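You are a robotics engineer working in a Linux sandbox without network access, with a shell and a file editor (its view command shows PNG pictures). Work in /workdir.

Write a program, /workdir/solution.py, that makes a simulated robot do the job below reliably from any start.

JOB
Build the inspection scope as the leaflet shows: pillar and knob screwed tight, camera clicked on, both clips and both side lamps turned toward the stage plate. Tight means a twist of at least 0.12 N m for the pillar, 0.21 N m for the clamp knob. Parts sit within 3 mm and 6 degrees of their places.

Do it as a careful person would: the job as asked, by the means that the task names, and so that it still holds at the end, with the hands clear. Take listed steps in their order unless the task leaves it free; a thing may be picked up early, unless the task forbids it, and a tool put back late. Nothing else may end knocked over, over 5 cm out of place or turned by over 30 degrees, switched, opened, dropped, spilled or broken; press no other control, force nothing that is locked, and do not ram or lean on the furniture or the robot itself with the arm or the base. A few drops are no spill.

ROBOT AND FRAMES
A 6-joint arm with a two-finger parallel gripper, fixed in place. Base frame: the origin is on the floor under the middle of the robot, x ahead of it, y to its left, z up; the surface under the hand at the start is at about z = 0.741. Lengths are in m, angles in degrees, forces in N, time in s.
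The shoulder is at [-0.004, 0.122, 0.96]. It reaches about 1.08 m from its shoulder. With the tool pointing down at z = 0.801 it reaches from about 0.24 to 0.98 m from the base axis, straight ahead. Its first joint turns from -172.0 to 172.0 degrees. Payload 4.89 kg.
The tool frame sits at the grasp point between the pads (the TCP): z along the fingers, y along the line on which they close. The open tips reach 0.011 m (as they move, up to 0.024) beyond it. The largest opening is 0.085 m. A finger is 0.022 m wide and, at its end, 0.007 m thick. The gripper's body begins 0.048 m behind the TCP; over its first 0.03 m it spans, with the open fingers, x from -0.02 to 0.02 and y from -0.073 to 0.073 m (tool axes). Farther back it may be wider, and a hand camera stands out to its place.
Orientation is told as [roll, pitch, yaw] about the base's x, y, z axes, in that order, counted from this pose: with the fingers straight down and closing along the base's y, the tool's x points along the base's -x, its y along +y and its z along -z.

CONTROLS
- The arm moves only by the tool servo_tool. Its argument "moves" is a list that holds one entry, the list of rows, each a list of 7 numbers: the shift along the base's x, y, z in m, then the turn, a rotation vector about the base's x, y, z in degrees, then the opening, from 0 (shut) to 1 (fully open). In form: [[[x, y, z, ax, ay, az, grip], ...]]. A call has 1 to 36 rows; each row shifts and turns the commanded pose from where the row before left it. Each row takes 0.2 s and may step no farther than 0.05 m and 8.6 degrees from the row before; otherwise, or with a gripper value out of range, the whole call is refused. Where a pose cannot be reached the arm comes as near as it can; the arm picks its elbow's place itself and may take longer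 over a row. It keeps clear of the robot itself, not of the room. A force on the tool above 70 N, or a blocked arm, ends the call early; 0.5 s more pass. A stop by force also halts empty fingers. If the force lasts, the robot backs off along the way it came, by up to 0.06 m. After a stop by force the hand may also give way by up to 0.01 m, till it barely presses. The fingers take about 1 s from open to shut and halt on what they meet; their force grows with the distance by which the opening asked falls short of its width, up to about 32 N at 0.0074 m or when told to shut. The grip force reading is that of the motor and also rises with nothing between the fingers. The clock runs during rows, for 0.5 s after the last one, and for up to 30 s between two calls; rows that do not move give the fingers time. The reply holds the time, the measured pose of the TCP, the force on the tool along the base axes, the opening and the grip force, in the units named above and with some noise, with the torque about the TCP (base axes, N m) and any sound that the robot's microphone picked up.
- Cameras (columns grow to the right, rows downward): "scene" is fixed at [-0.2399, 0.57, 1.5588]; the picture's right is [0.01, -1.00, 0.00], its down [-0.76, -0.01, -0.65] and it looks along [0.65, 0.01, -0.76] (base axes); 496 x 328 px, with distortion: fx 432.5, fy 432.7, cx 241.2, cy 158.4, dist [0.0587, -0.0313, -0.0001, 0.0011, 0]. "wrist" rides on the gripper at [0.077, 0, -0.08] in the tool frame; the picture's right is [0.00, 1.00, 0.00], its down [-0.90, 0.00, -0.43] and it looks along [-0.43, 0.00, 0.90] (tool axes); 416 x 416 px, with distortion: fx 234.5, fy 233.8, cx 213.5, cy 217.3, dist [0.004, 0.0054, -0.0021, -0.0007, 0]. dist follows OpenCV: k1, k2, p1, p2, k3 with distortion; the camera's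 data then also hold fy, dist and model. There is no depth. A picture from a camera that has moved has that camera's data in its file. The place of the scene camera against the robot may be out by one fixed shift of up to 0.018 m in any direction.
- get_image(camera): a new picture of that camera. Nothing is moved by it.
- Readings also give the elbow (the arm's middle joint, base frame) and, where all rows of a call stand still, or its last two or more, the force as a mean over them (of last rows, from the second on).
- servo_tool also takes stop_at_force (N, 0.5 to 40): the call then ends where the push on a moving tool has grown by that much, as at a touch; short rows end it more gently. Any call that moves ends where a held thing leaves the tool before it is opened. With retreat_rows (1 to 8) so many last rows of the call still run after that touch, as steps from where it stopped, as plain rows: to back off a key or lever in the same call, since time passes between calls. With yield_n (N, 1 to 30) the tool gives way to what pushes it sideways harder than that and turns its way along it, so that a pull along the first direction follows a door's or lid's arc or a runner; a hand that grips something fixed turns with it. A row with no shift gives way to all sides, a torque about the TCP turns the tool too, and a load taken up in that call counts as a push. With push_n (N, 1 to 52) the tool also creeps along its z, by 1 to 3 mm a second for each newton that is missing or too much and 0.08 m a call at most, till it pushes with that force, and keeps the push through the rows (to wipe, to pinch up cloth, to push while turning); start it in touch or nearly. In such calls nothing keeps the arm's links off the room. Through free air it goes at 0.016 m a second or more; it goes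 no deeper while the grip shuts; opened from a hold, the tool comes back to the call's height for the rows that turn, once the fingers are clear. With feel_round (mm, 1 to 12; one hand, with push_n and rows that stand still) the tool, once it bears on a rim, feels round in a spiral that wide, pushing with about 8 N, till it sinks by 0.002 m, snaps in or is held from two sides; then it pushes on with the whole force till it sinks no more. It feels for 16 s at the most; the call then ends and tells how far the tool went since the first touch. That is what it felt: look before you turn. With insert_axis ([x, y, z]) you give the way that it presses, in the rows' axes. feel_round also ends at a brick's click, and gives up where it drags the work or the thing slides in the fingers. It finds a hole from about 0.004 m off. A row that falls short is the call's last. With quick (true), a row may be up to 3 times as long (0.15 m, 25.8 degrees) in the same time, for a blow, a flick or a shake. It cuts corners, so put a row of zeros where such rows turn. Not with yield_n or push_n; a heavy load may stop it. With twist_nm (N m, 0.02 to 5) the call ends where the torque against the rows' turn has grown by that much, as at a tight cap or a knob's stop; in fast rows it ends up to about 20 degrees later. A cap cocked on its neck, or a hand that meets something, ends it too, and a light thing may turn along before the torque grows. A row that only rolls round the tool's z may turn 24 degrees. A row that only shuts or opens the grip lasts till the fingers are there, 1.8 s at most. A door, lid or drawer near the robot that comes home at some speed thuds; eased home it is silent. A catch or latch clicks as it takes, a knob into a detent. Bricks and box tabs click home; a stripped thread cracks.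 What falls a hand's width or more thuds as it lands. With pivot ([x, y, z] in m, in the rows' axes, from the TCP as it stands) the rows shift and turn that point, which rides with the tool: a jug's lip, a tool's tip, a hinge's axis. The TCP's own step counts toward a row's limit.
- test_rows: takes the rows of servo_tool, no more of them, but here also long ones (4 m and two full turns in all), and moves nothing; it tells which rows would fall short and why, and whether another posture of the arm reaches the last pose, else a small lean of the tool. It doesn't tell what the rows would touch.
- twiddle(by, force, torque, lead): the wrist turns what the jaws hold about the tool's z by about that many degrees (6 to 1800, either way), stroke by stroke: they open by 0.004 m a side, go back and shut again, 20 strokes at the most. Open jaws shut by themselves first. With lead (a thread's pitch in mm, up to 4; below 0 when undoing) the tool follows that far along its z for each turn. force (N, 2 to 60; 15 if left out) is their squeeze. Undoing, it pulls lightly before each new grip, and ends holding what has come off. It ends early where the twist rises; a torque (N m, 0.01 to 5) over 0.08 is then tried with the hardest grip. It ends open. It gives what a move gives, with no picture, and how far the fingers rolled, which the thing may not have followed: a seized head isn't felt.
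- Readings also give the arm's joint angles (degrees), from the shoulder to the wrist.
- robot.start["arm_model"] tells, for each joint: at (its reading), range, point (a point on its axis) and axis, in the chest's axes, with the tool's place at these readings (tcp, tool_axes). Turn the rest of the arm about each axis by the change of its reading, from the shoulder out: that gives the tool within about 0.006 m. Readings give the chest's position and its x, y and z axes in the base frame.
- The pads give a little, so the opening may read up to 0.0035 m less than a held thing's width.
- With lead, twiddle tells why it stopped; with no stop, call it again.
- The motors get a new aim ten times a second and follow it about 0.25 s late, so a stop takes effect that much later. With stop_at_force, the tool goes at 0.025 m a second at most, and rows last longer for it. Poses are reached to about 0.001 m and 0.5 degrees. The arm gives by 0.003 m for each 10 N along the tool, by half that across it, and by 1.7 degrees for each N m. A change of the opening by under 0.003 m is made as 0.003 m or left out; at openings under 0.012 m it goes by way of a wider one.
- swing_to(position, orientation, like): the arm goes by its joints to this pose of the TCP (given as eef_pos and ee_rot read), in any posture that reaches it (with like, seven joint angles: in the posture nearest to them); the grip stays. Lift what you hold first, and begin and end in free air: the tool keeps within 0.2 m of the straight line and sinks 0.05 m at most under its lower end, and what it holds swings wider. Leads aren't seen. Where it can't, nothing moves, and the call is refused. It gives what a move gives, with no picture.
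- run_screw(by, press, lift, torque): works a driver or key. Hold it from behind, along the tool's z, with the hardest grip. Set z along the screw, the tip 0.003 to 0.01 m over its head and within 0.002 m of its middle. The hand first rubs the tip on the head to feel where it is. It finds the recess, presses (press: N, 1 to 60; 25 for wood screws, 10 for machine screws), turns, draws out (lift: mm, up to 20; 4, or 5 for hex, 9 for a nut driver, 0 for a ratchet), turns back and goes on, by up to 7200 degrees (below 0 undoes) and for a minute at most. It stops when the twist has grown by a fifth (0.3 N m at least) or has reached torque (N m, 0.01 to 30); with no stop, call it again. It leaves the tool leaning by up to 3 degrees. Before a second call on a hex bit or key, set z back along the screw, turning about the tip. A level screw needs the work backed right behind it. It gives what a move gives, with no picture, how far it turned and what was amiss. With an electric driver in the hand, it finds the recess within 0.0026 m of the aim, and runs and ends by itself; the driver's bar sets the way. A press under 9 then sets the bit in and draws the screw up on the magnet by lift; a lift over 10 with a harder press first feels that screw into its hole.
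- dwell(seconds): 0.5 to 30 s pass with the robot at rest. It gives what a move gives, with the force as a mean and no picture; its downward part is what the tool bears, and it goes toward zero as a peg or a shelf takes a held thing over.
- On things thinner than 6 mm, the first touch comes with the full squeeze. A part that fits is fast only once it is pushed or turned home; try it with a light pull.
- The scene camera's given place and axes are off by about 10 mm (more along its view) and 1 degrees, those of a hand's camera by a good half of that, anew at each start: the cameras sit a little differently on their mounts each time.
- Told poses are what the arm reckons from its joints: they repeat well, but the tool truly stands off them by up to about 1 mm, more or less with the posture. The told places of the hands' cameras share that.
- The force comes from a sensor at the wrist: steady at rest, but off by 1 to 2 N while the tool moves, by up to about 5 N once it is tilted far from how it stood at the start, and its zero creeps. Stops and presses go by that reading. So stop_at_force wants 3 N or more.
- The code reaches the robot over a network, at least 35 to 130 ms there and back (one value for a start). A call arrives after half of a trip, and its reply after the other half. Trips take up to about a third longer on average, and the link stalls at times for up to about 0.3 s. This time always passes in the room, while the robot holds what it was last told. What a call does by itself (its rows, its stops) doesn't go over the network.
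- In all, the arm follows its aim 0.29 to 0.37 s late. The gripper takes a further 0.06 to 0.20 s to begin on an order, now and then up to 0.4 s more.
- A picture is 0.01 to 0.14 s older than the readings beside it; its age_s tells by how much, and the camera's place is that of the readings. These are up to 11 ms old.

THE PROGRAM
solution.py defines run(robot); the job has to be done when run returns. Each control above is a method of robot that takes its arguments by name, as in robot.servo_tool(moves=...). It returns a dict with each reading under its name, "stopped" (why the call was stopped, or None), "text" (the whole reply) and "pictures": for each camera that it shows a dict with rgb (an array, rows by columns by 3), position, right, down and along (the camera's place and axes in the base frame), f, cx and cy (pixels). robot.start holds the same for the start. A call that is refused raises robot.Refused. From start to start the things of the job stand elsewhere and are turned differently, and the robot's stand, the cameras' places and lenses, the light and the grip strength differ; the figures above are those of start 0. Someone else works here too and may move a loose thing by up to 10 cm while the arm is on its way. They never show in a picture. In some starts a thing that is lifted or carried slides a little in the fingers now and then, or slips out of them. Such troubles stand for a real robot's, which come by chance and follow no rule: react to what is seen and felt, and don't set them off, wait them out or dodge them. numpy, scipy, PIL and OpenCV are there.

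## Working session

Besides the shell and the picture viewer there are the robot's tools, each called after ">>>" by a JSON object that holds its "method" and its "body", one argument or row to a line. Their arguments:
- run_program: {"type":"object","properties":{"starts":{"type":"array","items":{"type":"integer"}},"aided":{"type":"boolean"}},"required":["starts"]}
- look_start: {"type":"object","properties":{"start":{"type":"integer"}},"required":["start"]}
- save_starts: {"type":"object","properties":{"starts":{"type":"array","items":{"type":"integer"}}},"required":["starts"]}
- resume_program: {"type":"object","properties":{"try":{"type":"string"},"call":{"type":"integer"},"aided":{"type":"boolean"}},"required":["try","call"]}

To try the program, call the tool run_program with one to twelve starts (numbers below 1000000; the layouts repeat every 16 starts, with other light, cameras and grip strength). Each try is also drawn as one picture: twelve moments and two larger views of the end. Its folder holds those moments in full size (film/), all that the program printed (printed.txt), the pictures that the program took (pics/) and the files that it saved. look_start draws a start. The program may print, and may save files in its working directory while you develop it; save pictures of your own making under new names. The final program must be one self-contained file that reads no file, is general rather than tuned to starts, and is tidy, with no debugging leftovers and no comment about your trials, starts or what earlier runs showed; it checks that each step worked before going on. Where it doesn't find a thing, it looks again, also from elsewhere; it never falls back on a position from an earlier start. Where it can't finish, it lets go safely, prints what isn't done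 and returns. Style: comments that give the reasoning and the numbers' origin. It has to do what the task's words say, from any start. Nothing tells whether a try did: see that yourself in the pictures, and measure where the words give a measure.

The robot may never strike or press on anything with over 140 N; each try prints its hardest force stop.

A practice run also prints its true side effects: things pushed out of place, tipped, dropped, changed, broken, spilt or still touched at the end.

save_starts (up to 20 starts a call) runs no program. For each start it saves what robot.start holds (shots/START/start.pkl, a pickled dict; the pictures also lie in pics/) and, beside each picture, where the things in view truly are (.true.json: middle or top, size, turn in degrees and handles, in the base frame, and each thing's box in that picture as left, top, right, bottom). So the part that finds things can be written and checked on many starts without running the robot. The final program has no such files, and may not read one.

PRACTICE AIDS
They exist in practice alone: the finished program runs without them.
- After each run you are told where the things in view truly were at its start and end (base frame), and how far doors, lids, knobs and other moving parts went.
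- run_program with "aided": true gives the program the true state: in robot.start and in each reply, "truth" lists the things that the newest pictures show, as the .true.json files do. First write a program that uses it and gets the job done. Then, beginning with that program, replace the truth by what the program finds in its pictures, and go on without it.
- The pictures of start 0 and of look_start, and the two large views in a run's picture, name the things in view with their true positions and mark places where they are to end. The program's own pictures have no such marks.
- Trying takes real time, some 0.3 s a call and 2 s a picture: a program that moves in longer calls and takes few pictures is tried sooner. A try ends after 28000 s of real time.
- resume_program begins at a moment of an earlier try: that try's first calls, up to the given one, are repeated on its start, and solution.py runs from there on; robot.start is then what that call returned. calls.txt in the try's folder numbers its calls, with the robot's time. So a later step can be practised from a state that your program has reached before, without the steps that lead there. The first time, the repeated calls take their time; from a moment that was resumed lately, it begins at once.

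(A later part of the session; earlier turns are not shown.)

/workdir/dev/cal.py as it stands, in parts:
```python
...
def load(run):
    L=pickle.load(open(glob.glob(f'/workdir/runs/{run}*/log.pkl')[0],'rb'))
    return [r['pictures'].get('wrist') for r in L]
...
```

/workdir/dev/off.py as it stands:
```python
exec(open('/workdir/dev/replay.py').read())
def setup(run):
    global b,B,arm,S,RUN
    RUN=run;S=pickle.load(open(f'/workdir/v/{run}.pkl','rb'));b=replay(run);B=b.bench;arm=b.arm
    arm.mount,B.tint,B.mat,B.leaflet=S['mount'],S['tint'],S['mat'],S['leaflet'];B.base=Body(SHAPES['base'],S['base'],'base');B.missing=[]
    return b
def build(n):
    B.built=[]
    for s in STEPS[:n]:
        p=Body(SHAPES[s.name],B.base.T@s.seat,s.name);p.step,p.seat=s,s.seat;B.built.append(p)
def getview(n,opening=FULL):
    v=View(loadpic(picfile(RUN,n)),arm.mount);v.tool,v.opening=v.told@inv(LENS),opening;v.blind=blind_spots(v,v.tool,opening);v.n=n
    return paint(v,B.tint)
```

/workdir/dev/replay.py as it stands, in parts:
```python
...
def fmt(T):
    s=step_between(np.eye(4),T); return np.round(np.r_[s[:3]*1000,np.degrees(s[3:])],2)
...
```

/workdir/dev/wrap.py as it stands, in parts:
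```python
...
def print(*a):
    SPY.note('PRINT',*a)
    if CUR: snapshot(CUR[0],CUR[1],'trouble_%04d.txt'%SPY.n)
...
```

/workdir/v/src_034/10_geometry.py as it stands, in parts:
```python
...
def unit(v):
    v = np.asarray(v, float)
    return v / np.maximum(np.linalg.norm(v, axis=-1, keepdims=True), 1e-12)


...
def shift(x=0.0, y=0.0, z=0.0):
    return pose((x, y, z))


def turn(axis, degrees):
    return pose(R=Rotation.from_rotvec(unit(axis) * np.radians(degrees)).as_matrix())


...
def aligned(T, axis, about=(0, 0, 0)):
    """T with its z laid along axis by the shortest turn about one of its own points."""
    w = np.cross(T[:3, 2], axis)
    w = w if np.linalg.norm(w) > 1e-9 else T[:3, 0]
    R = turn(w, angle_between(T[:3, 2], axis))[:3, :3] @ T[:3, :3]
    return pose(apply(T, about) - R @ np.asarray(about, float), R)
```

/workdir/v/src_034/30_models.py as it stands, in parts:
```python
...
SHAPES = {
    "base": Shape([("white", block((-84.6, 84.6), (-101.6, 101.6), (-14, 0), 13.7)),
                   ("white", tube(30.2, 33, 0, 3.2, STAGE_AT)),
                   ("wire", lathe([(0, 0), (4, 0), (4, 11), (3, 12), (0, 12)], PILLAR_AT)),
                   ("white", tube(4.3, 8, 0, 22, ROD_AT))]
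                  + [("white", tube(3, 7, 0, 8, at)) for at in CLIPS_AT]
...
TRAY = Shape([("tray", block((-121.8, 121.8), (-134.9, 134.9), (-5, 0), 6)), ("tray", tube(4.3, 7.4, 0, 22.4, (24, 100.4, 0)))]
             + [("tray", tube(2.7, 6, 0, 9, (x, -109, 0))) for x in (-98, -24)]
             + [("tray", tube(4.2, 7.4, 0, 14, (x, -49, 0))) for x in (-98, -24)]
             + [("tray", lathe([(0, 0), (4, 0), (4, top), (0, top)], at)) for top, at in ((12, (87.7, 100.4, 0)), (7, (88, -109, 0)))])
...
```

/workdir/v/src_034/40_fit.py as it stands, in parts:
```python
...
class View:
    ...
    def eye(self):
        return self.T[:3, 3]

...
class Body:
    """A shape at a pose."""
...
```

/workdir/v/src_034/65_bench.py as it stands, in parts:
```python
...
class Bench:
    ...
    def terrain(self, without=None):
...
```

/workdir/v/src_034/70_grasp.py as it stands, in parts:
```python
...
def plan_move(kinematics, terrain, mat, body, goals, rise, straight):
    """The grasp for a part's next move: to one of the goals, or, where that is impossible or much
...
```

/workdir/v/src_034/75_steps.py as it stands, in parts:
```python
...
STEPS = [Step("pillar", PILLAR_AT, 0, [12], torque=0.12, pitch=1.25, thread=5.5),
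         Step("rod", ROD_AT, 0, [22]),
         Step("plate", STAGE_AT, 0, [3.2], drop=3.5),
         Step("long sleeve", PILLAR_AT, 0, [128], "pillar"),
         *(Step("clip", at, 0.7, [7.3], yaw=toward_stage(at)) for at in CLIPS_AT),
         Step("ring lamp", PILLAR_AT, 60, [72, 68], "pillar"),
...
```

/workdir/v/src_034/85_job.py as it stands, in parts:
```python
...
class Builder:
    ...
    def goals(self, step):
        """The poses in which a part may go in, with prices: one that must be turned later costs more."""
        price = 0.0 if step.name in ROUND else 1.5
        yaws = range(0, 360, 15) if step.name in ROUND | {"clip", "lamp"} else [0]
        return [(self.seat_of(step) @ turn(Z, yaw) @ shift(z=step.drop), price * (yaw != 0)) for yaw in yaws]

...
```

View /workdir/v/a.png

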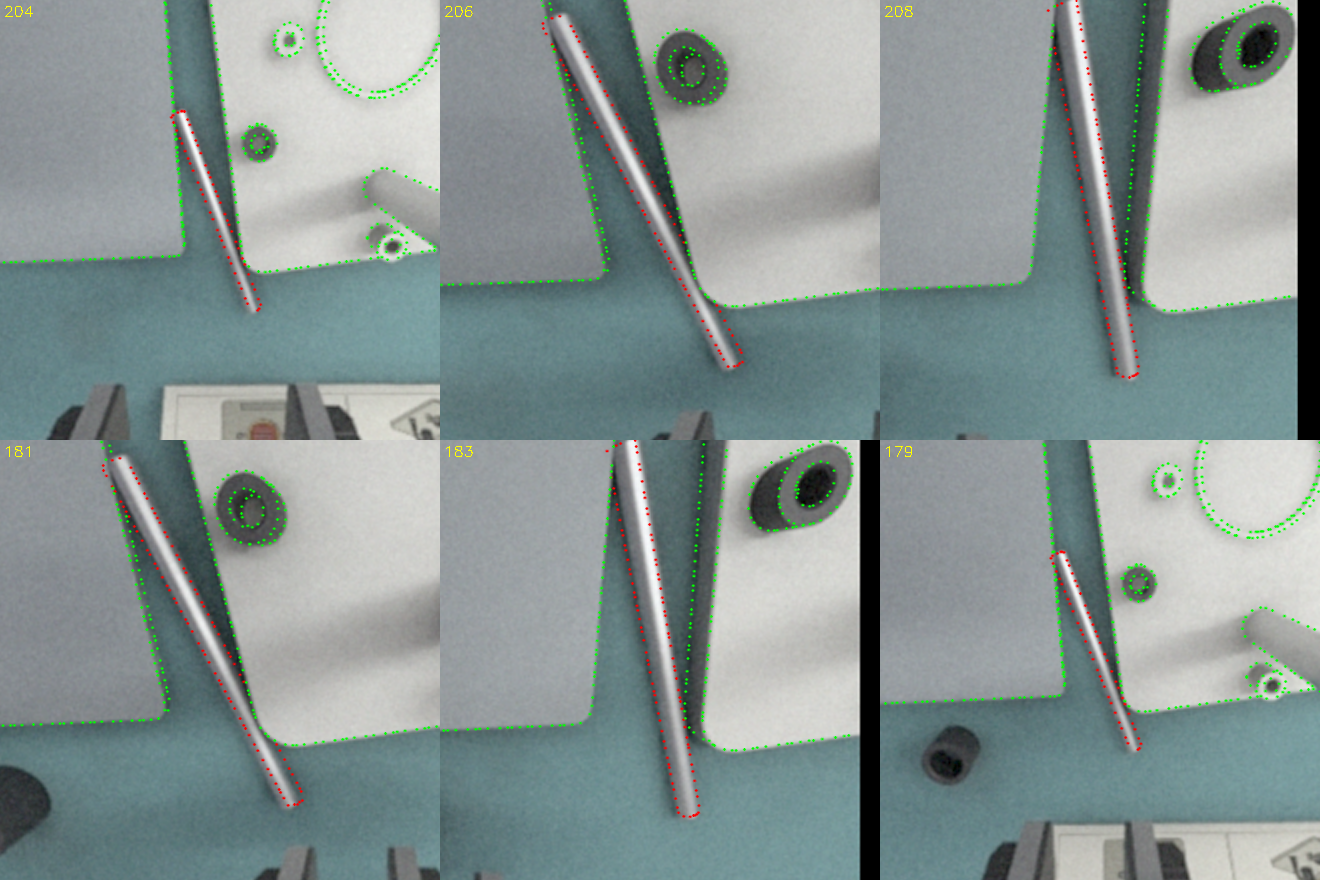

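```bash
cd /workdir; cat > dev/t61.py <<'E'
exec(open('/workdir/dev/off.py').read())
setup('034_start75');build(1)
B.tray=Body(TRAY,S['tray'],'tray');B.wall_margin,B.leaflet_margin=.006,.004
T0=pickle.load(open('/workdir/v/rod75.pkl','rb'))
step=STEPS[1]
for flip in (0,1):
  for level in (0,1):
    T=T0@(shift(z=.132)@turn(X,180) if flip else np.eye(4))
    if level:
        a=unit(T[:3,2]*(1,1,0));T=aligned(T,a,(0,0,.066));T[2,3]=B.mat[2,3]+.004
    rod=Body(SHAPES['rod'],T,'rod');B.loose=[rod];t0=time.time()
    g,final=plan_move(arm.kinematics,B.terrain(rod),B.mat,rod,b.goals(step),step.rims[0]+.02,False)
    print(flip,level,rod.middle,B.mat[2,3],g and (g.cost,fmt(g.T),g.contact[:3,3]),final,time.time()-t0)
E
python dev/t61.py; ls runs/034_start75/film; sed -n 1,150p runs/034_start75/calls.txt | awk '{printf "%s:%s:%s ", $1,$2,substr($4,1,3)}'
```

```text
0 0 [0.53 0.61 0.74] 0.741446437352469 None True 17.646622896194458
0 1 [0.53 0.61 0.75] 0.741446437352469 (np.float64(5.411509497977417), array([-20.07,  10.11, 121.  ,  20.97,  88.21, -20.97]), array([0.  , 0.  , 0.12])) False 4.202875375747681
1 0 [0.53 0.61 0.74] 0.741446437352469 None True 18.785689115524292
1 1 [0.53 0.61 0.75] 0.741446437352469 None True 18.16654658317566
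00_0s.png
01_19s.png
02_51s.png
03_74s.png
04_102s.png
05_123s.png
06_259s.png
07_309s.png
08_364s.png
09_428s.png
10_514s.png
11_586s.png
1:7.0:ser 2:7.0:get 3:9.2:ser 4:9.2:get 5:12.3:ser 6:12.4:get 7:15.5:ser 8:15.6:get 9:18.7:ser 10:18.8:get 11:21.7:ser 12:21.8:get 13:24.9:ser 14:24.9:get 15:27.9:ser 16:27.9:get 17:30.3:ser 18:30.3:get 19:50.8:ser 20:50.9:get 21:55.1:ser 22:55.2:get 23:59.0:ser 24:59.1:get 25:65.2:ser 26:65.2:get 27:70.1:ser 28:70.1:get 29:74.1:ser 30:74.1:get 31:86.1:ser 32:86.1:get 33:88.6:ser 34:88.6:get 35:91.5:ser 36:91.5:get 37:96.3:ser 38:96.3:get 39:102.4:ser 40:102.5:get 41:105.2:ser 42:110.0:ser 43:114.7:ser 44:114.7:get 45:116.2:ser 46:119.1:ser 47:121.2:ser 48:122.9:ser 49:125.6:ser 50:125.7:get 51:134.4:ser 52:134.4:get 53:136.1:ser 54:139.0:ser 55:139.1:get 56:140.7:ser 57:142.2:ser 58:142.2:get 59:143.8:ser 60:146.5:ser 61:148.0:ser 62:213.7:twi 63:259.4:twi 64:260.7:ser 65:263.6:ser 66:263.7:get 67:266.8:ser 68:266.8:get 69:270.0:ser 70:270.0:get 71:272.4:ser 72:272.5:get 73:275.7:ser 74:275.8:get 75:280.1:ser 76:280.1:get 77:284.4:ser 78:284.4:get 79:287.9:ser 80:293.3:ser 81:298.4:ser 82:298.5:get 83:299.9:ser 84:301.8:ser 85:303.9:ser 86:305.8:ser 87:308.9:ser 88:309.0:get 89:316.5:ser 90:320.2:ser 91:321.9:ser 92:323.6:ser 93:325.7:ser 94:327.9:ser 95:327.9:get 96:330.2:ser 97:330.2:get 98:332.8:ser 99:332.9:get 100:336.5:ser 101:336.5:get 102:340.0:ser 103:340.1:get 104:342.9:ser 105:343.0:get 106:346.8:ser 107:346.9:get 108:349.5:ser 109:349.6:get 110:353.8:ser 111:353.9:get 112:356.9:ser 113:356.9:get 114:359.4:ser 115:359.4:get 116:364.2:ser 117:364.2:get 118:366.9:ser 119:366.9:get 120:373.1:ser 121:377.0:ser 122:377.1:get 123:378.4:ser 124:380.1:ser 125:382.2:ser 126:383.9:ser 127:386.3:ser 128:386.3:get 129:393.9:ser 130:395.6:ser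 131:397.3:ser 132:399.0:ser 133:402.4:ser 134:402.4:get 135:404.7:ser 136:404.7:get 137:407.3:ser 138:407.4:get 139:410.1:ser 140:410.1:get 141:413.6:ser 142:413.7:get 143:416.6:ser 144:416.6:get 145:420.5:ser 146:420.5:get 147:423.4:ser 148:423.5:get 149:427.9:ser 150:427.9:get 
```

```bash
cd /workdir; cat dev/crop.py; for s in 70 71 72 73 74 76 77 78 79; do echo "== $s: $(tail -1 runs/034_start$s/calls.txt)"; cat runs/034_start$s/printed.txt; done
python - <<'E'
import cv2,numpy as np
ims=[cv2.imread(f'/workdir/runs/034_start{s}/film.png')[600:] for s in (71,72,73,74)]
cv2.imwrite('/workdir/v/b.png',np.vstack(ims))
ims=[cv2.imread(f'/workdir/runs/034_start{s}/film.png')[600:] for s in (76,77,78,79)]
cv2.imwrite('/workdir/v/c.png',np.vstack(ims))
E
```

```text
import sys,glob,os,json,cv2,numpy as np
run=sys.argv[1];target=np.array(eval(sys.argv[2]));lo,hi=int(sys.argv[3]),int(sys.argv[4]);half=float(sys.argv[5]) if len(sys.argv)>5 else 0.04
maxd=float(sys.argv[6]) if len(sys.argv)>6 else 0.3
calls=[int(l.split()[0]) for l in open(f'/workdir/runs/{run}/calls.txt') if 'get_image' in l]
files=sorted(glob.glob(f'/workdir/runs/{run}/pics/*_wrist.json'),key=lambda f:int(os.path.basename(f).split('_')[0]))[1:]
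V=[]
for n,f in zip(calls,files):
    if lo<=n<=hi:
        p=json.load(open(f));d=target-p['position'];c=np.array([d@p['right'],d@p['down'],d@p['along']])
        if c[2]>0.03 and np.abs(c[:2]/c[2]).max()<0.85 and np.linalg.norm(d)<maxd: V.append((n,f,p,c))
print([v[0] for v in V])
if len(V)>20: V=[V[int(k)] for k in np.linspace(0,len(V)-1,20)]
ims=[]
for n,f,p,c in V:
    u=np.array([p['cx'],p['cy']])+p['f']*c[:2]/c[2];h=half*p['f']/c[2];sc=125/h
    M=np.array([[sc,0,-(u[0]-h)*sc],[0,sc,-(u[1]-h)*sc]])
    im=cv2.warpAffine(cv2.imread(f[:-4]+'png'),M,(250,250),flags=cv2.INTER_CUBIC);im=(255*(im/255.)**.7).astype(np.uint8)
    cv2.putText(im,'%d %.2f'%(n,np.linalg.norm(c)),(3,16),0,.5,(0,255,255),1);ims.append(im)
while len(ims)%5: ims.append(ims[0]*0)
cv2.imwrite(sys.argv[7] if len(sys.argv)>7 else '/workdir/v/a.png',np.vstack([np.hstack(ims[k:k+5]) for k in range(0,len(ims),5)]))
== 70: 741 1879.9 s servo_tool
The scope is built.
== 71: 783 1923.8 s servo_tool
lens arm: stopped in row 6: the held thing left the tool; the commanded pose is now the measured one
The scope is built.
== 72: 818 2139.9 s servo_tool
The scope is built.
== 73: 833 2040.0 s servo_tool
lamp: stopped in row 8: the held thing left the tool; the commanded pose is now the measured one
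The scope is built.
== 74: 1192 2921.4 s servo_tool
knob: things have moved
The arms could not be clamped quite straight.
lamp: it has shifted in the fingers
lamp: stopped in row 6: the held thing left the tool; the commanded pose is now the measured one
adapter: stopped in row 18: the held thing left the tool; the commanded pose is now the measured one
The scope is built.
== 76: 1123 2415.4 s servo_tool
The scope is built.
== 77: 763 1864.1 s servo_tool
lens arm: things have moved
The scope is built.
== 78: 984 2443.9 s servo_tool
lens: stopped in row 7: the held thing left the tool; the commanded pose is now the measured one
camera: stopped in row 6: the held thing left the tool; the commanded pose is now the measured one
The scope is built.
== 79: 788 2063.2 s servo_tool
The scope is built.
```

View /workdir/v/b.png

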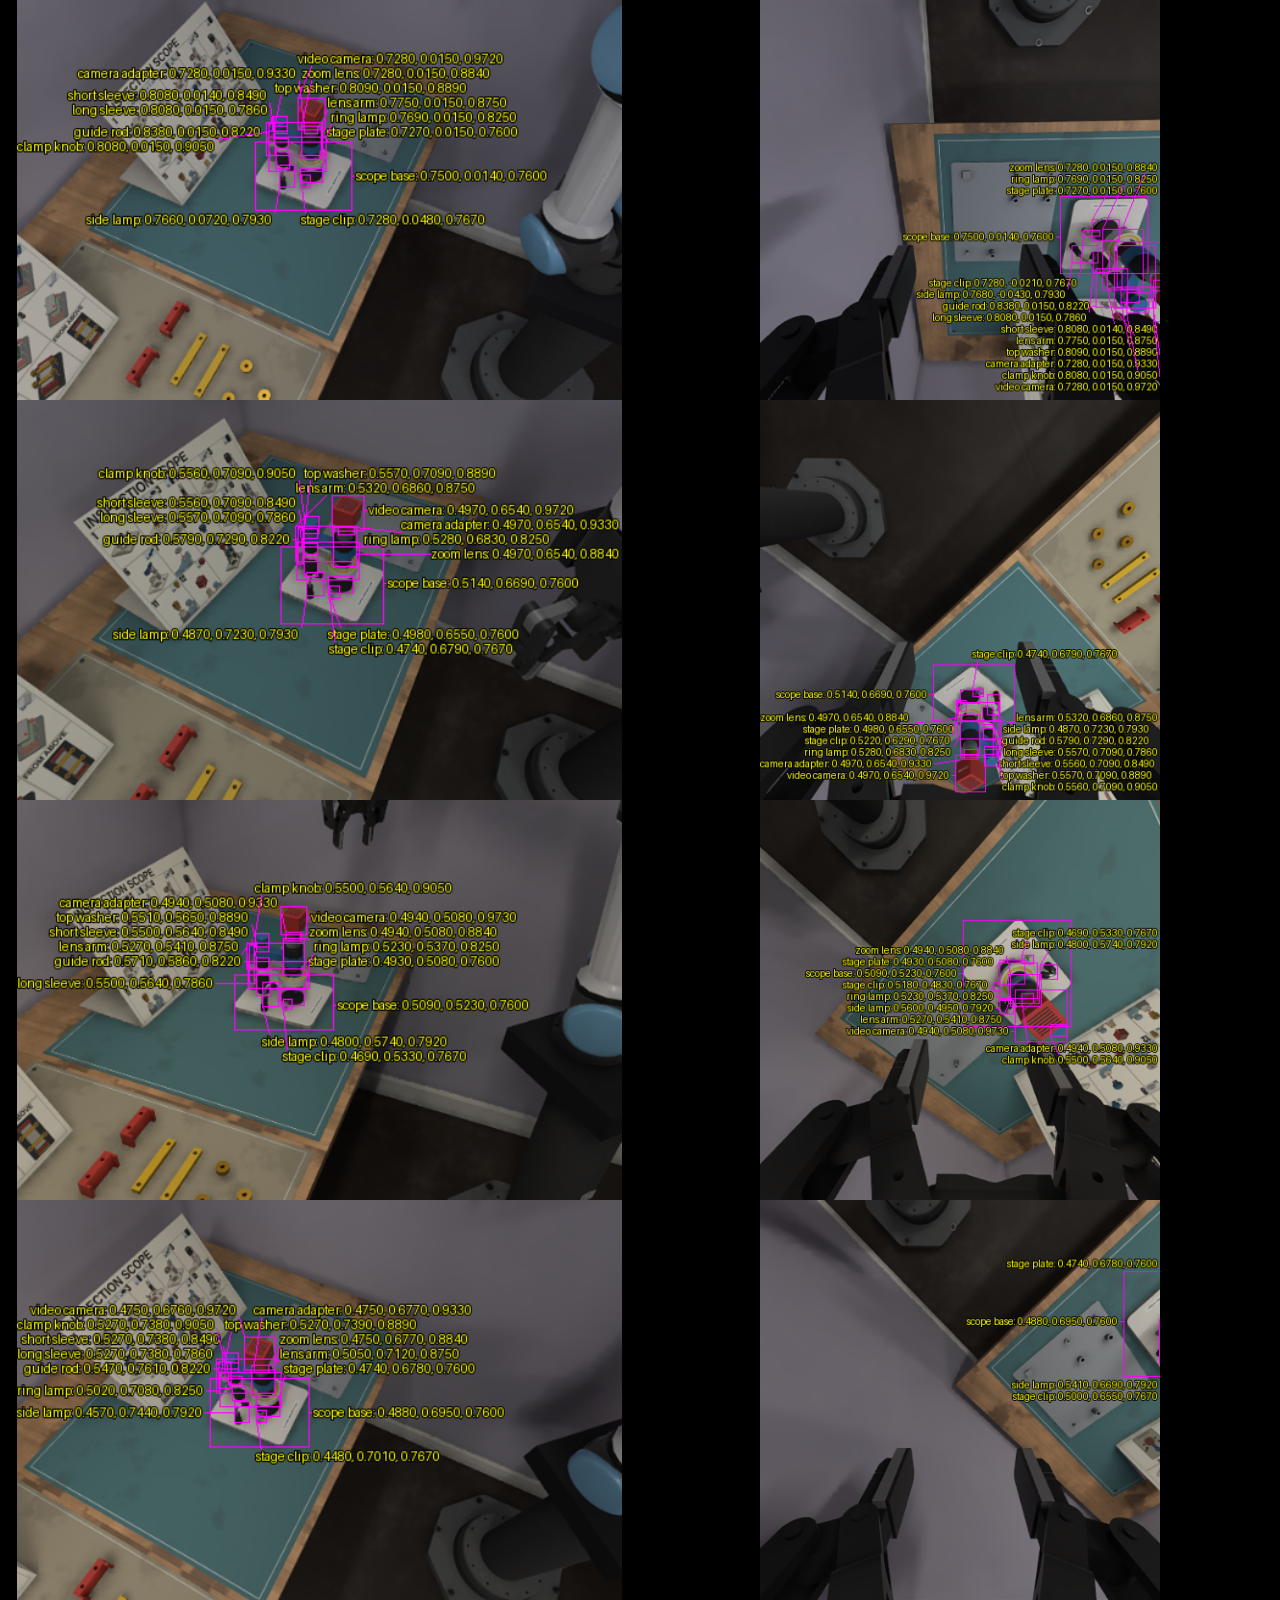

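View /workdir/v/c.png

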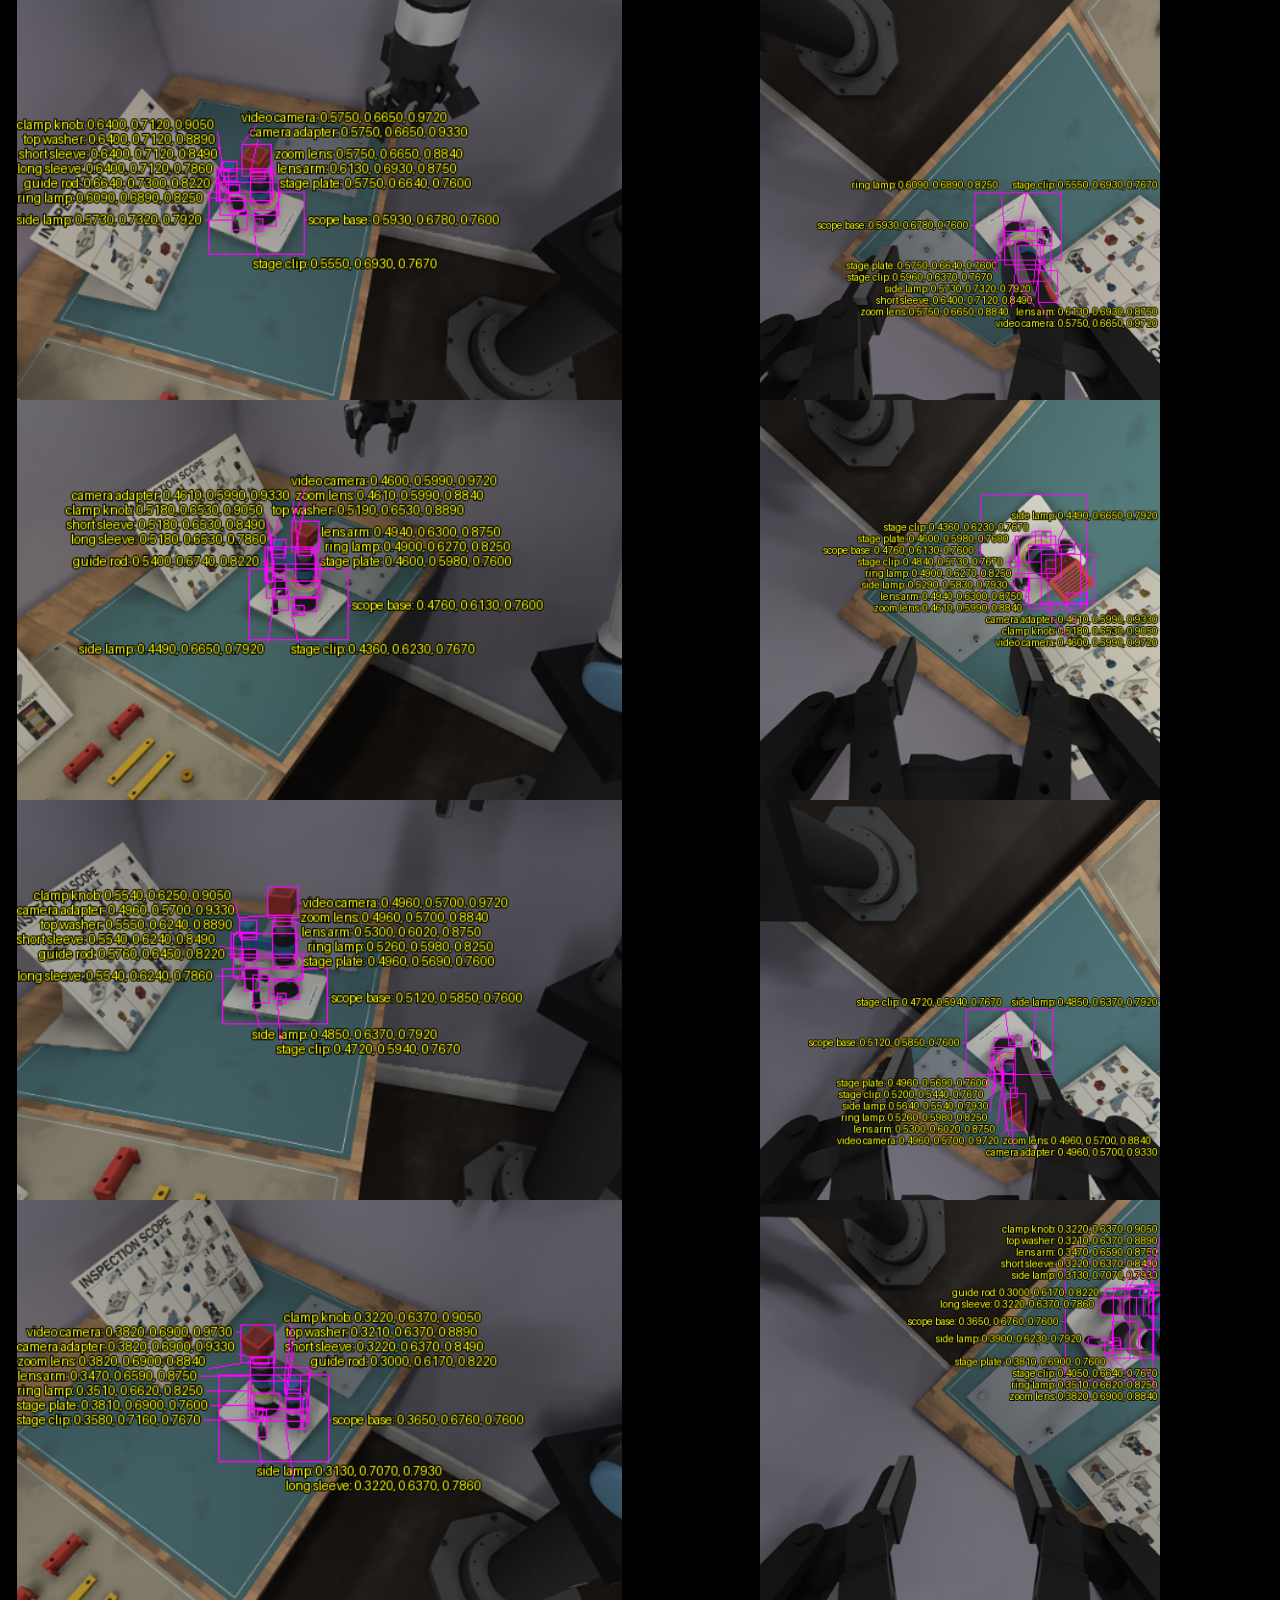

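```bash
cd /workdir; python dev/crop.py 034_start70 "[0.545,0.499,0.767]" 520 741 0.045 0.32 v/d1.png; python dev/crop.py 034_start72 "[0.565,0.637,0.795]" 640 818 0.06 0.4 v/d2.png; python dev/crop.py 034_start76 "[0.641,0.641,0.795]" 930 1123 0.06 0.4 v/d3.png
python - <<'E'
import cv2,numpy as np
cv2.imwrite('/workdir/v/a.png',np.vstack([cv2.imread(f'/workdir/v/d{k}.png')[-500:] for k in (1,2,3)]))
E
```

```text
[520, 522, 524, 526, 530, 543, 546, 549, 556, 558, 562, 573, 579, 581, 584, 587, 596, 603, 611, 613, 615, 618, 626, 630, 632, 634, 636, 640, 642, 645, 651, 653, 656, 659, 666, 668, 672, 674, 677, 683, 688, 691, 698, 700, 722, 725]
[645, 653, 655, 661, 669, 671, 677, 685, 687, 693, 701, 703, 707, 709, 711, 715, 717, 720, 726, 728, 731, 734, 741, 743, 745, 760, 763, 766, 773, 775, 794, 797, 800, 815, 817]
[930, 937, 945, 952, 960, 962, 967, 975, 979, 982, 990, 992, 998, 1006, 1008, 1012, 1014, 1016, 1022, 1033, 1036, 1039, 1046, 1048, 1065, 1068, 1071, 1078, 1080, 1082, 1084, 1100, 1103, 1106, 1120, 1122]
```

View /workdir/v/a.png

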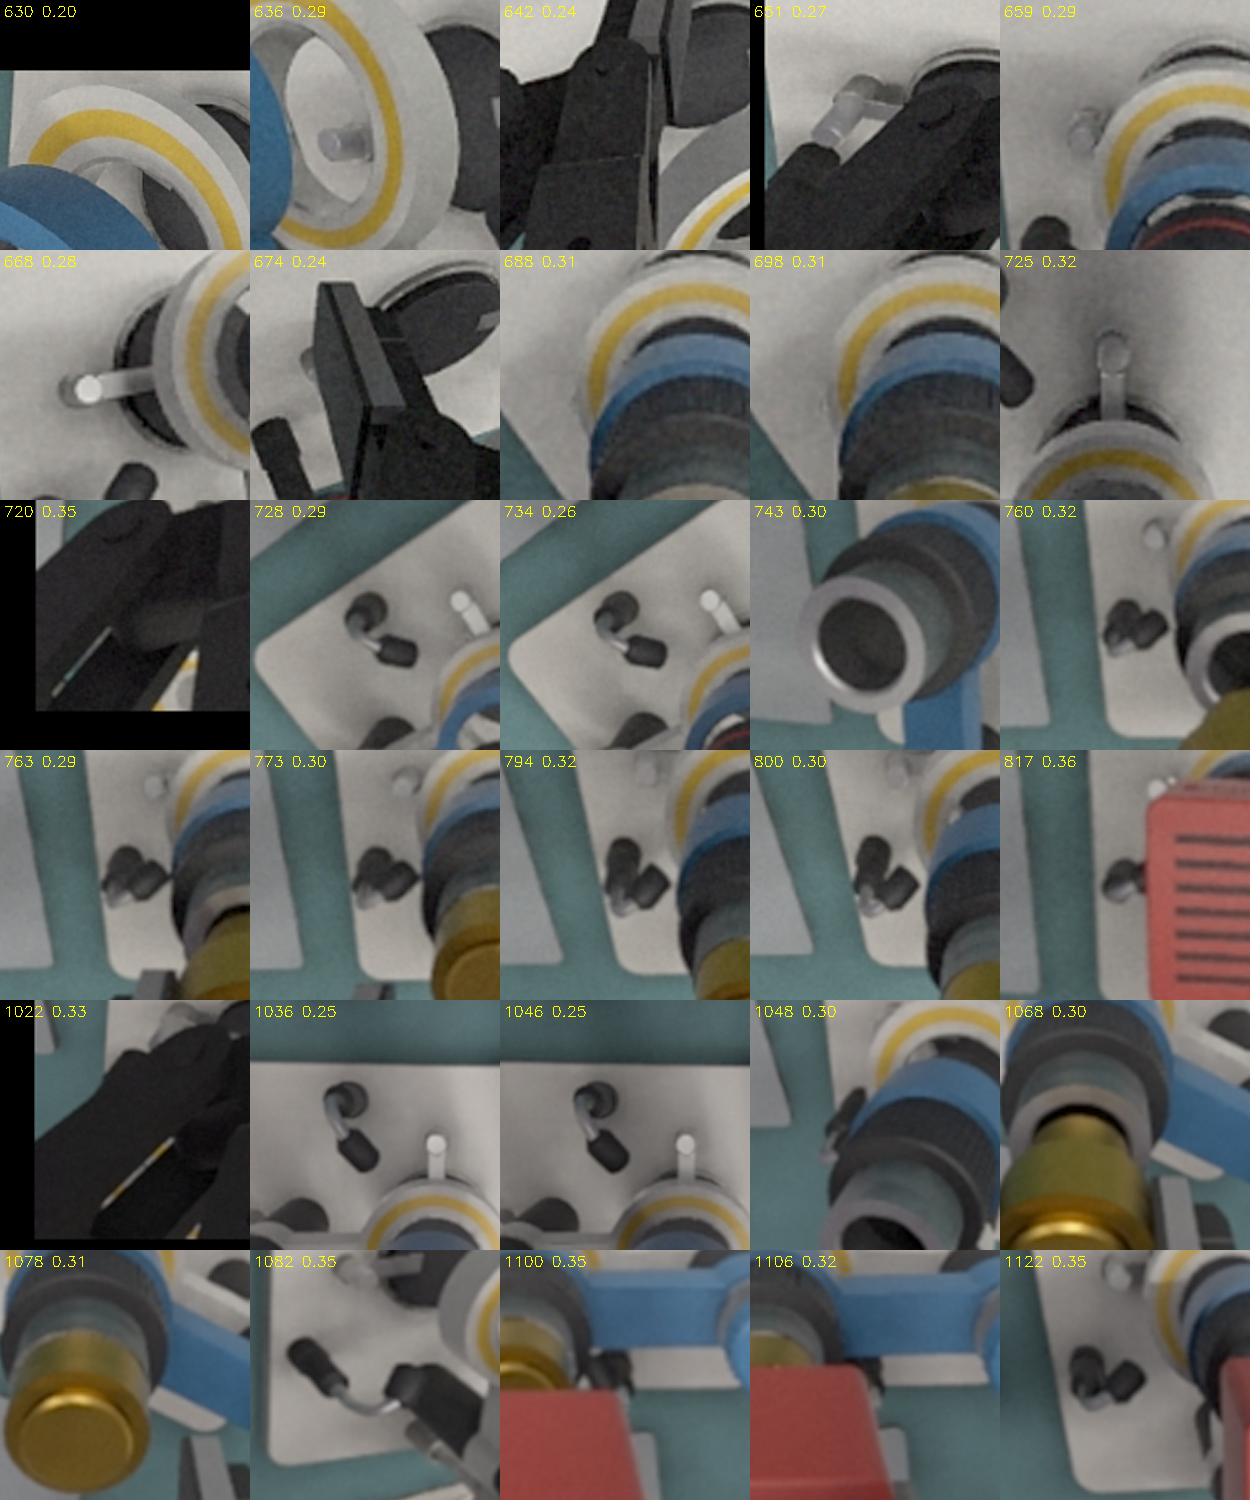

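```bash
cd /workdir; python dev/crop.py 034_start75 "[0.528,0.615,0.746]" 127 177 0.10 0.45 v/a.png; python dev/crop.py 034_start75 "[0.50,0.58,0.76]" 87 124 0.16 0.5 v/b.png; cat src/40*
```

```text
[128, 134, 136, 138, 140, 142, 144, 146, 148, 150, 152, 154, 156, 158, 162, 171, 173, 175, 177]
[88, 95, 97, 99, 103, 105, 107, 109, 111, 113, 115, 117, 119, 122]


# ---------------------------------------------------------------- pictures, and fitting shapes to them

class View:
    """A picture with its camera. told is the camera's pose as the robot gives it, mount the
    correction to that, and blind the pixels that the fingers cover."""

    def __init__(self, picture, mount=None, blind=None):
        axes = np.array([picture["right"], picture["down"], picture["along"]], float).T
        self.told = pose(picture["position"], Rotation.from_matrix(axes).as_matrix())
        self.T = self.told if mount is None else self.told @ mount
        self.rgb = np.asarray(picture["rgb"], np.uint8)
        self.focal = np.array([picture["f"], picture.get("fy", picture["f"])], float)
        self.centre = np.array([picture["cx"], picture["cy"]], float) - 0.5      # counted from pixel middles
        self.dist = np.array(picture.get("dist", np.zeros(5)), float)
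        self.smooth = cv2.GaussianBlur(self.rgb.astype(np.float32), (0, 0), 0.6)
        self.blind = np.zeros(self.rgb.shape[:2], bool) if blind is None else blind
        self.drawn = {}

    @property
    def eye(self):
        return self.T[:3, 3]

    def ridges(self):
        """For eight directions, how clearly an edge runs across that direction near each pixel."""
        level = self.smooth.mean(2, keepdims=True) + 25
        gx, gy = (cv2.Sobel(self.smooth, -1, k, 1 - k) / 8 / level for k in (1, 0))
        power = np.array([((gx * np.cos(a) + gy * np.sin(a)) ** 2).sum(2) for a in np.arange(8) * np.pi / 8])
        maps = power / (power + 3 * np.roll(power, 4, 0) + 0.05 ** 2) * ~self.blind
        return np.array([cv2.GaussianBlur(m, (0, 0), 1.1) for m in maps.astype(np.float32)], np.float16)

    def pixels(self, c):
        """Pixels of points given in the camera's frame."""
        depth = np.maximum(c[..., 2], 1e-3)
        x, y = np.clip(c[..., 0] / depth, -1.8, 1.8), np.clip(c[..., 1] / depth, -1.8, 1.8)
        k1, k2, p1, p2, k3 = self.dist
        r = np.minimum(x * x + y * y, 2.2)
        g = 1 + r * (k1 + r * (k2 + r * k3))
        return np.stack([x * g + 2 * p1 * x * y + p2 * (r + 2 * x * x),
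                         y * g + 2 * p2 * x * y + p1 * (r + 2 * y * y)], -1) * self.focal + self.centre

    def project(self, points):
        return self.pixels(apply(inv(self.T), points))

    def shows(self, uv, border=3):
        h, w = self.blind.shape
        u, v = np.round(uv[..., 0]).astype(int), np.round(uv[..., 1]).astype(int)
        inside = (u >= border) & (u < w - border) & (v >= border) & (v < h - border)
        return inside & ~self.blind[np.clip(v, 0, h - 1), np.clip(u, 0, w - 1)]


def sample(image, uv):
    """The image's values at an array of pixel places."""
    flat = uv.reshape(-1, 2).astype(np.float32)
    padded = np.r_[flat, np.zeros((-len(flat) % 512 + 512, 2), np.float32)].reshape(-1, 512, 2)
    values = cv2.remap(image, padded, None, cv2.INTER_LINEAR, borderMode=cv2.BORDER_REPLICATE)
    return values.reshape((-1,) + image.shape[2:])[:len(flat)].reshape(uv.shape[:-1] + image.shape[2:])


class Body:
    """A shape at a pose."""

    def __init__(self, shape, T, name=""):
        self.shape, self.T, self.name = shape, T, name
        self.likeness, self.doubted = 0.0, False
        self.unseen_from = []           # places from which the camera failed to see it
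        self.stops = self.misses = 0    # how often it was put down on its way, and how often a grasp missed it

    @property
    def middle(self):
        return apply(self.T, self.shape.middle)

    def hides(self, eye, points):
        back = inv(self.T)
        return self.shape.hides(apply(back, eye), apply(back, points))


class Edges:
    """The edge points of a body that a view shows: index into the shape, pixel, normal in the
    picture (outward on the outline), and whether the point is on an outline."""

    def __init__(self, index, uv, normal, outline):
        self.index, self.uv, self.normal, self.outline = index, uv, normal, outline


def visible_edges(view, body, others=(), spacing=2.5):
    s, C = body.shape, inv(view.T) @ body.T
    eye = inv(C)[:3, 3]
    sight = eye - s.points
    front1, front2 = (sight * s.n1).sum(1) > 0, (sight * s.n2).sum(1) > 0
    i = np.nonzero((front1 != front2) | (s.sharp & front1 & front2))[0]
    c = apply(C, s.points[i])
    uv = view.pixels(c)
    along = view.pixels(c + s.tangents[i] @ C[:3, :3].T * 0.1 * MM) - uv
    size = np.linalg.norm(along, axis=1) * s.lengths[i] / (0.1 * MM)
    keep = (s.lottery[i] < size / spacing) & view.shows(uv) & (c[:, 2] > 0.02)
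    keep[keep] = ~s.hides(eye, s.points[i[keep]])
    for other in others:
        keep[keep] = ~other.hides(view.eye, apply(body.T, s.points[i[keep]]))
    i, c, uv, along = i[keep], c[keep], uv[keep], unit(along[keep])
    normal = np.c_[along[:, 1], -along[:, 0]]
    outward = view.pixels(c + (s.n1[i] + s.n2[i]) @ C[:3, :3].T * 0.1 * MM) - uv
    normal *= np.where((normal * outward).sum(1) < 0, -1.0, 1.0)[:, None]
    return Edges(i, uv, normal, (front1 != front2)[i])


def claimed(view, e, others):
    """Which edge points lie along an edge of one of the other bodies, and so prove nothing."""
    taken = np.zeros(len(e.uv), bool)
    for other in others:
        key = id(other.shape), (inv(view.T) @ other.T).tobytes()
        if key not in view.drawn:
            theirs = visible_edges(view, other, spacing=1.5)
            view.drawn[key] = cKDTree(theirs.uv), np.r_[theirs.normal, [(0, 0)]]
        tree, normals = view.drawn[key]
        nearest = tree.query(e.uv, distance_upper_bound=2.5)[1]
        taken |= np.abs((normals[nearest] * e.normal).sum(1)) > 0.97
    return taken


def steps_across(view, e, reach):
    """Looks along each edge point's normal. Gives the offsets (pixels) and contrasts of the
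    three strongest steps of colour within reach."""
    t = np.arange(-reach - 1.0, reach + 1.01, 0.5)
    line = e.uv[:, None] + e.normal[:, None] * t[None, :, None]
    side = e.normal[:, None, ::-1] * (0.8, -0.8)
    profile = (sample(view.smooth, line + side) + sample(view.smooth, line - side)) / 2
    slope = np.linalg.norm(profile[:, 2:] - profile[:, :-2], axis=2)
    level = profile[:, 1:-1].mean(2)
    left, mid, right = slope[:, :-2], slope[:, 1:-1], slope[:, 2:]
    contrast = mid / (level[:, 1:-1] + 25.0) * ((mid > left) & (mid >= right)) * view.shows(line[:, 2:-2], 1)
    offset = t[2:-2] + 0.25 * np.clip((left - right) / np.minimum(left - 2 * mid + right, -1e-6), -1, 1)
    best = np.argsort(-contrast, axis=1)[:, :3]
    return np.take_along_axis(offset, best, 1), np.take_along_axis(contrast, best, 1)


class Match:
    """A body's edges in one view, with the steps of colour near them."""

    def __init__(self, view, body, others, reach):
        self.view, self.body = view, body
        self.e = visible_edges(view, body, others)
        self.points = body.shape.points[self.e.index]
        self.offsets, contrast = steps_across(view, self.e, reach)
        self.trust = contrast ** 2 / (contrast ** 2 + 0.07 ** 2)      # grain alone gives about 0.02

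    def equations(self, scale):
        """Residuals (pixels) to the likeliest step, their weights, and their derivatives by a
        small step of the body and of the camera, each in its own axes."""
        C = inv(self.view.T) @ self.body.T
        c = apply(C, self.points)
        shifted = ((self.view.pixels(c) - self.e.uv) * self.e.normal).sum(1)
        residuals = self.offsets - shifted[:, None]
        weights = self.trust / (1 + (residuals / scale) ** 2) ** 2
        k = np.arange(len(c)), weights.argmax(1)
        g = self.e.normal * self.view.focal / c[:, 2:]
        g = np.c_[g, -(g * c[:, :2]).sum(1) / c[:, 2]]
        gb = g @ C[:3, :3]
        return residuals[k], weights[k], np.c_[gb, np.cross(self.points, gb)], -np.c_[g, np.cross(c, g)]


# Neighbouring edge points share their errors, so each counts as if it were good to a pixel only.
def spread(mm, degrees):
    """The weight matrix of a belief about a pose: its spreads along and about the body's axes."""
    return np.diag(1 / np.r_[np.ones(3) * mm * MM, np.radians(np.ones(3) * degrees)] ** 2)


def carried(S):
    """The matrix that turns a small step of a body into that of a frame S riding on it."""
    back = S[:3, :3].T
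    return np.block([[back, back @ np.cross(S[:3, 3], np.eye(3))], [np.zeros((3, 3)), back]])


def spread_about(frame, body, mm, degrees):
    """The same for spreads along and about the axes of another frame."""
    A = carried(inv(body.T) @ frame)
    return A.T @ spread(mm, degrees) @ A


def fit(body, views, others=(), weight=None, belief=None, reaches=(6, 3, 2), riders=()):
    """Moves the body, and the riders with it, until their edges lie on the pictures' edges, held
    toward the believed pose by weight. Gives the share of the edge points that found their edge."""
    belief = body.T if belief is None else belief
    weight = spread(10, 20) if weight is None else weight
    group = [body, *riders]
    seats = [np.eye(4)] + [inv(body.T) @ b.T for b in riders]
    for reach in reaches:
        matches = [(Match(view, b, [*others, *(o for o in group if o is not b)], reach), carried(S))
                   for view in views for b, S in zip(group, seats)]
        for scale in np.geomspace(reach, reach / 2.5, 4):
            H, g = weight.copy(), -weight @ step_between(belief, body.T)
            for m, A in matches:
                r, w, J, _ = m.equations(scale)
                H += ((J @ A).T * w) @ J @ A
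                g += ((J @ A).T * w) @ r
            T = twisted(body.T, np.linalg.solve(H, g))
            for b, S in zip(group, seats):
                b.T = T @ S
    found = np.concatenate([np.zeros(0)] + [m.equations(1.2)[1] for m, _ in matches])
    return float(found.sum() / max(len(found), 12))


def scan(shape, poses, shifts, views, keep):
    """Tries a shape at each pose with each shift, and gives the few whose edges meet the most edges."""
    ranked = []
    for T in poses:
        score, count = np.zeros(len(shifts)), 10
        for view in views:
            e = visible_edges(view, Body(shape, T), spacing=4)
            uv = view.project(apply(T, shape.points[e.index]) + shifts[:, None])
            u, v = np.moveaxis(np.clip(uv.round().astype(int), 0, np.array(view.blind.shape[::-1]) - 1), -1, 0)
            direction = np.round(np.arctan2(e.normal[:, 1], e.normal[:, 0]) * 8 / np.pi).astype(int) % 8
            score += (view.ridges[direction, v, u] * view.shows(uv)).sum(1, dtype=float)
            count += len(e.index)
        ranked.append((-score.max() / count, len(ranked), moved(T, shifts[score.argmax()])))
    return [T for _, _, T in sorted(ranked)[:keep]]


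def lattice(a, b, reach, pitch):
    """Shifts on a square grid along two axes."""
    steps = np.arange(-reach, reach + pitch / 2, pitch)
    return (steps[:, None, None] * a + steps[:, None] * b).reshape(-1, 3)
```

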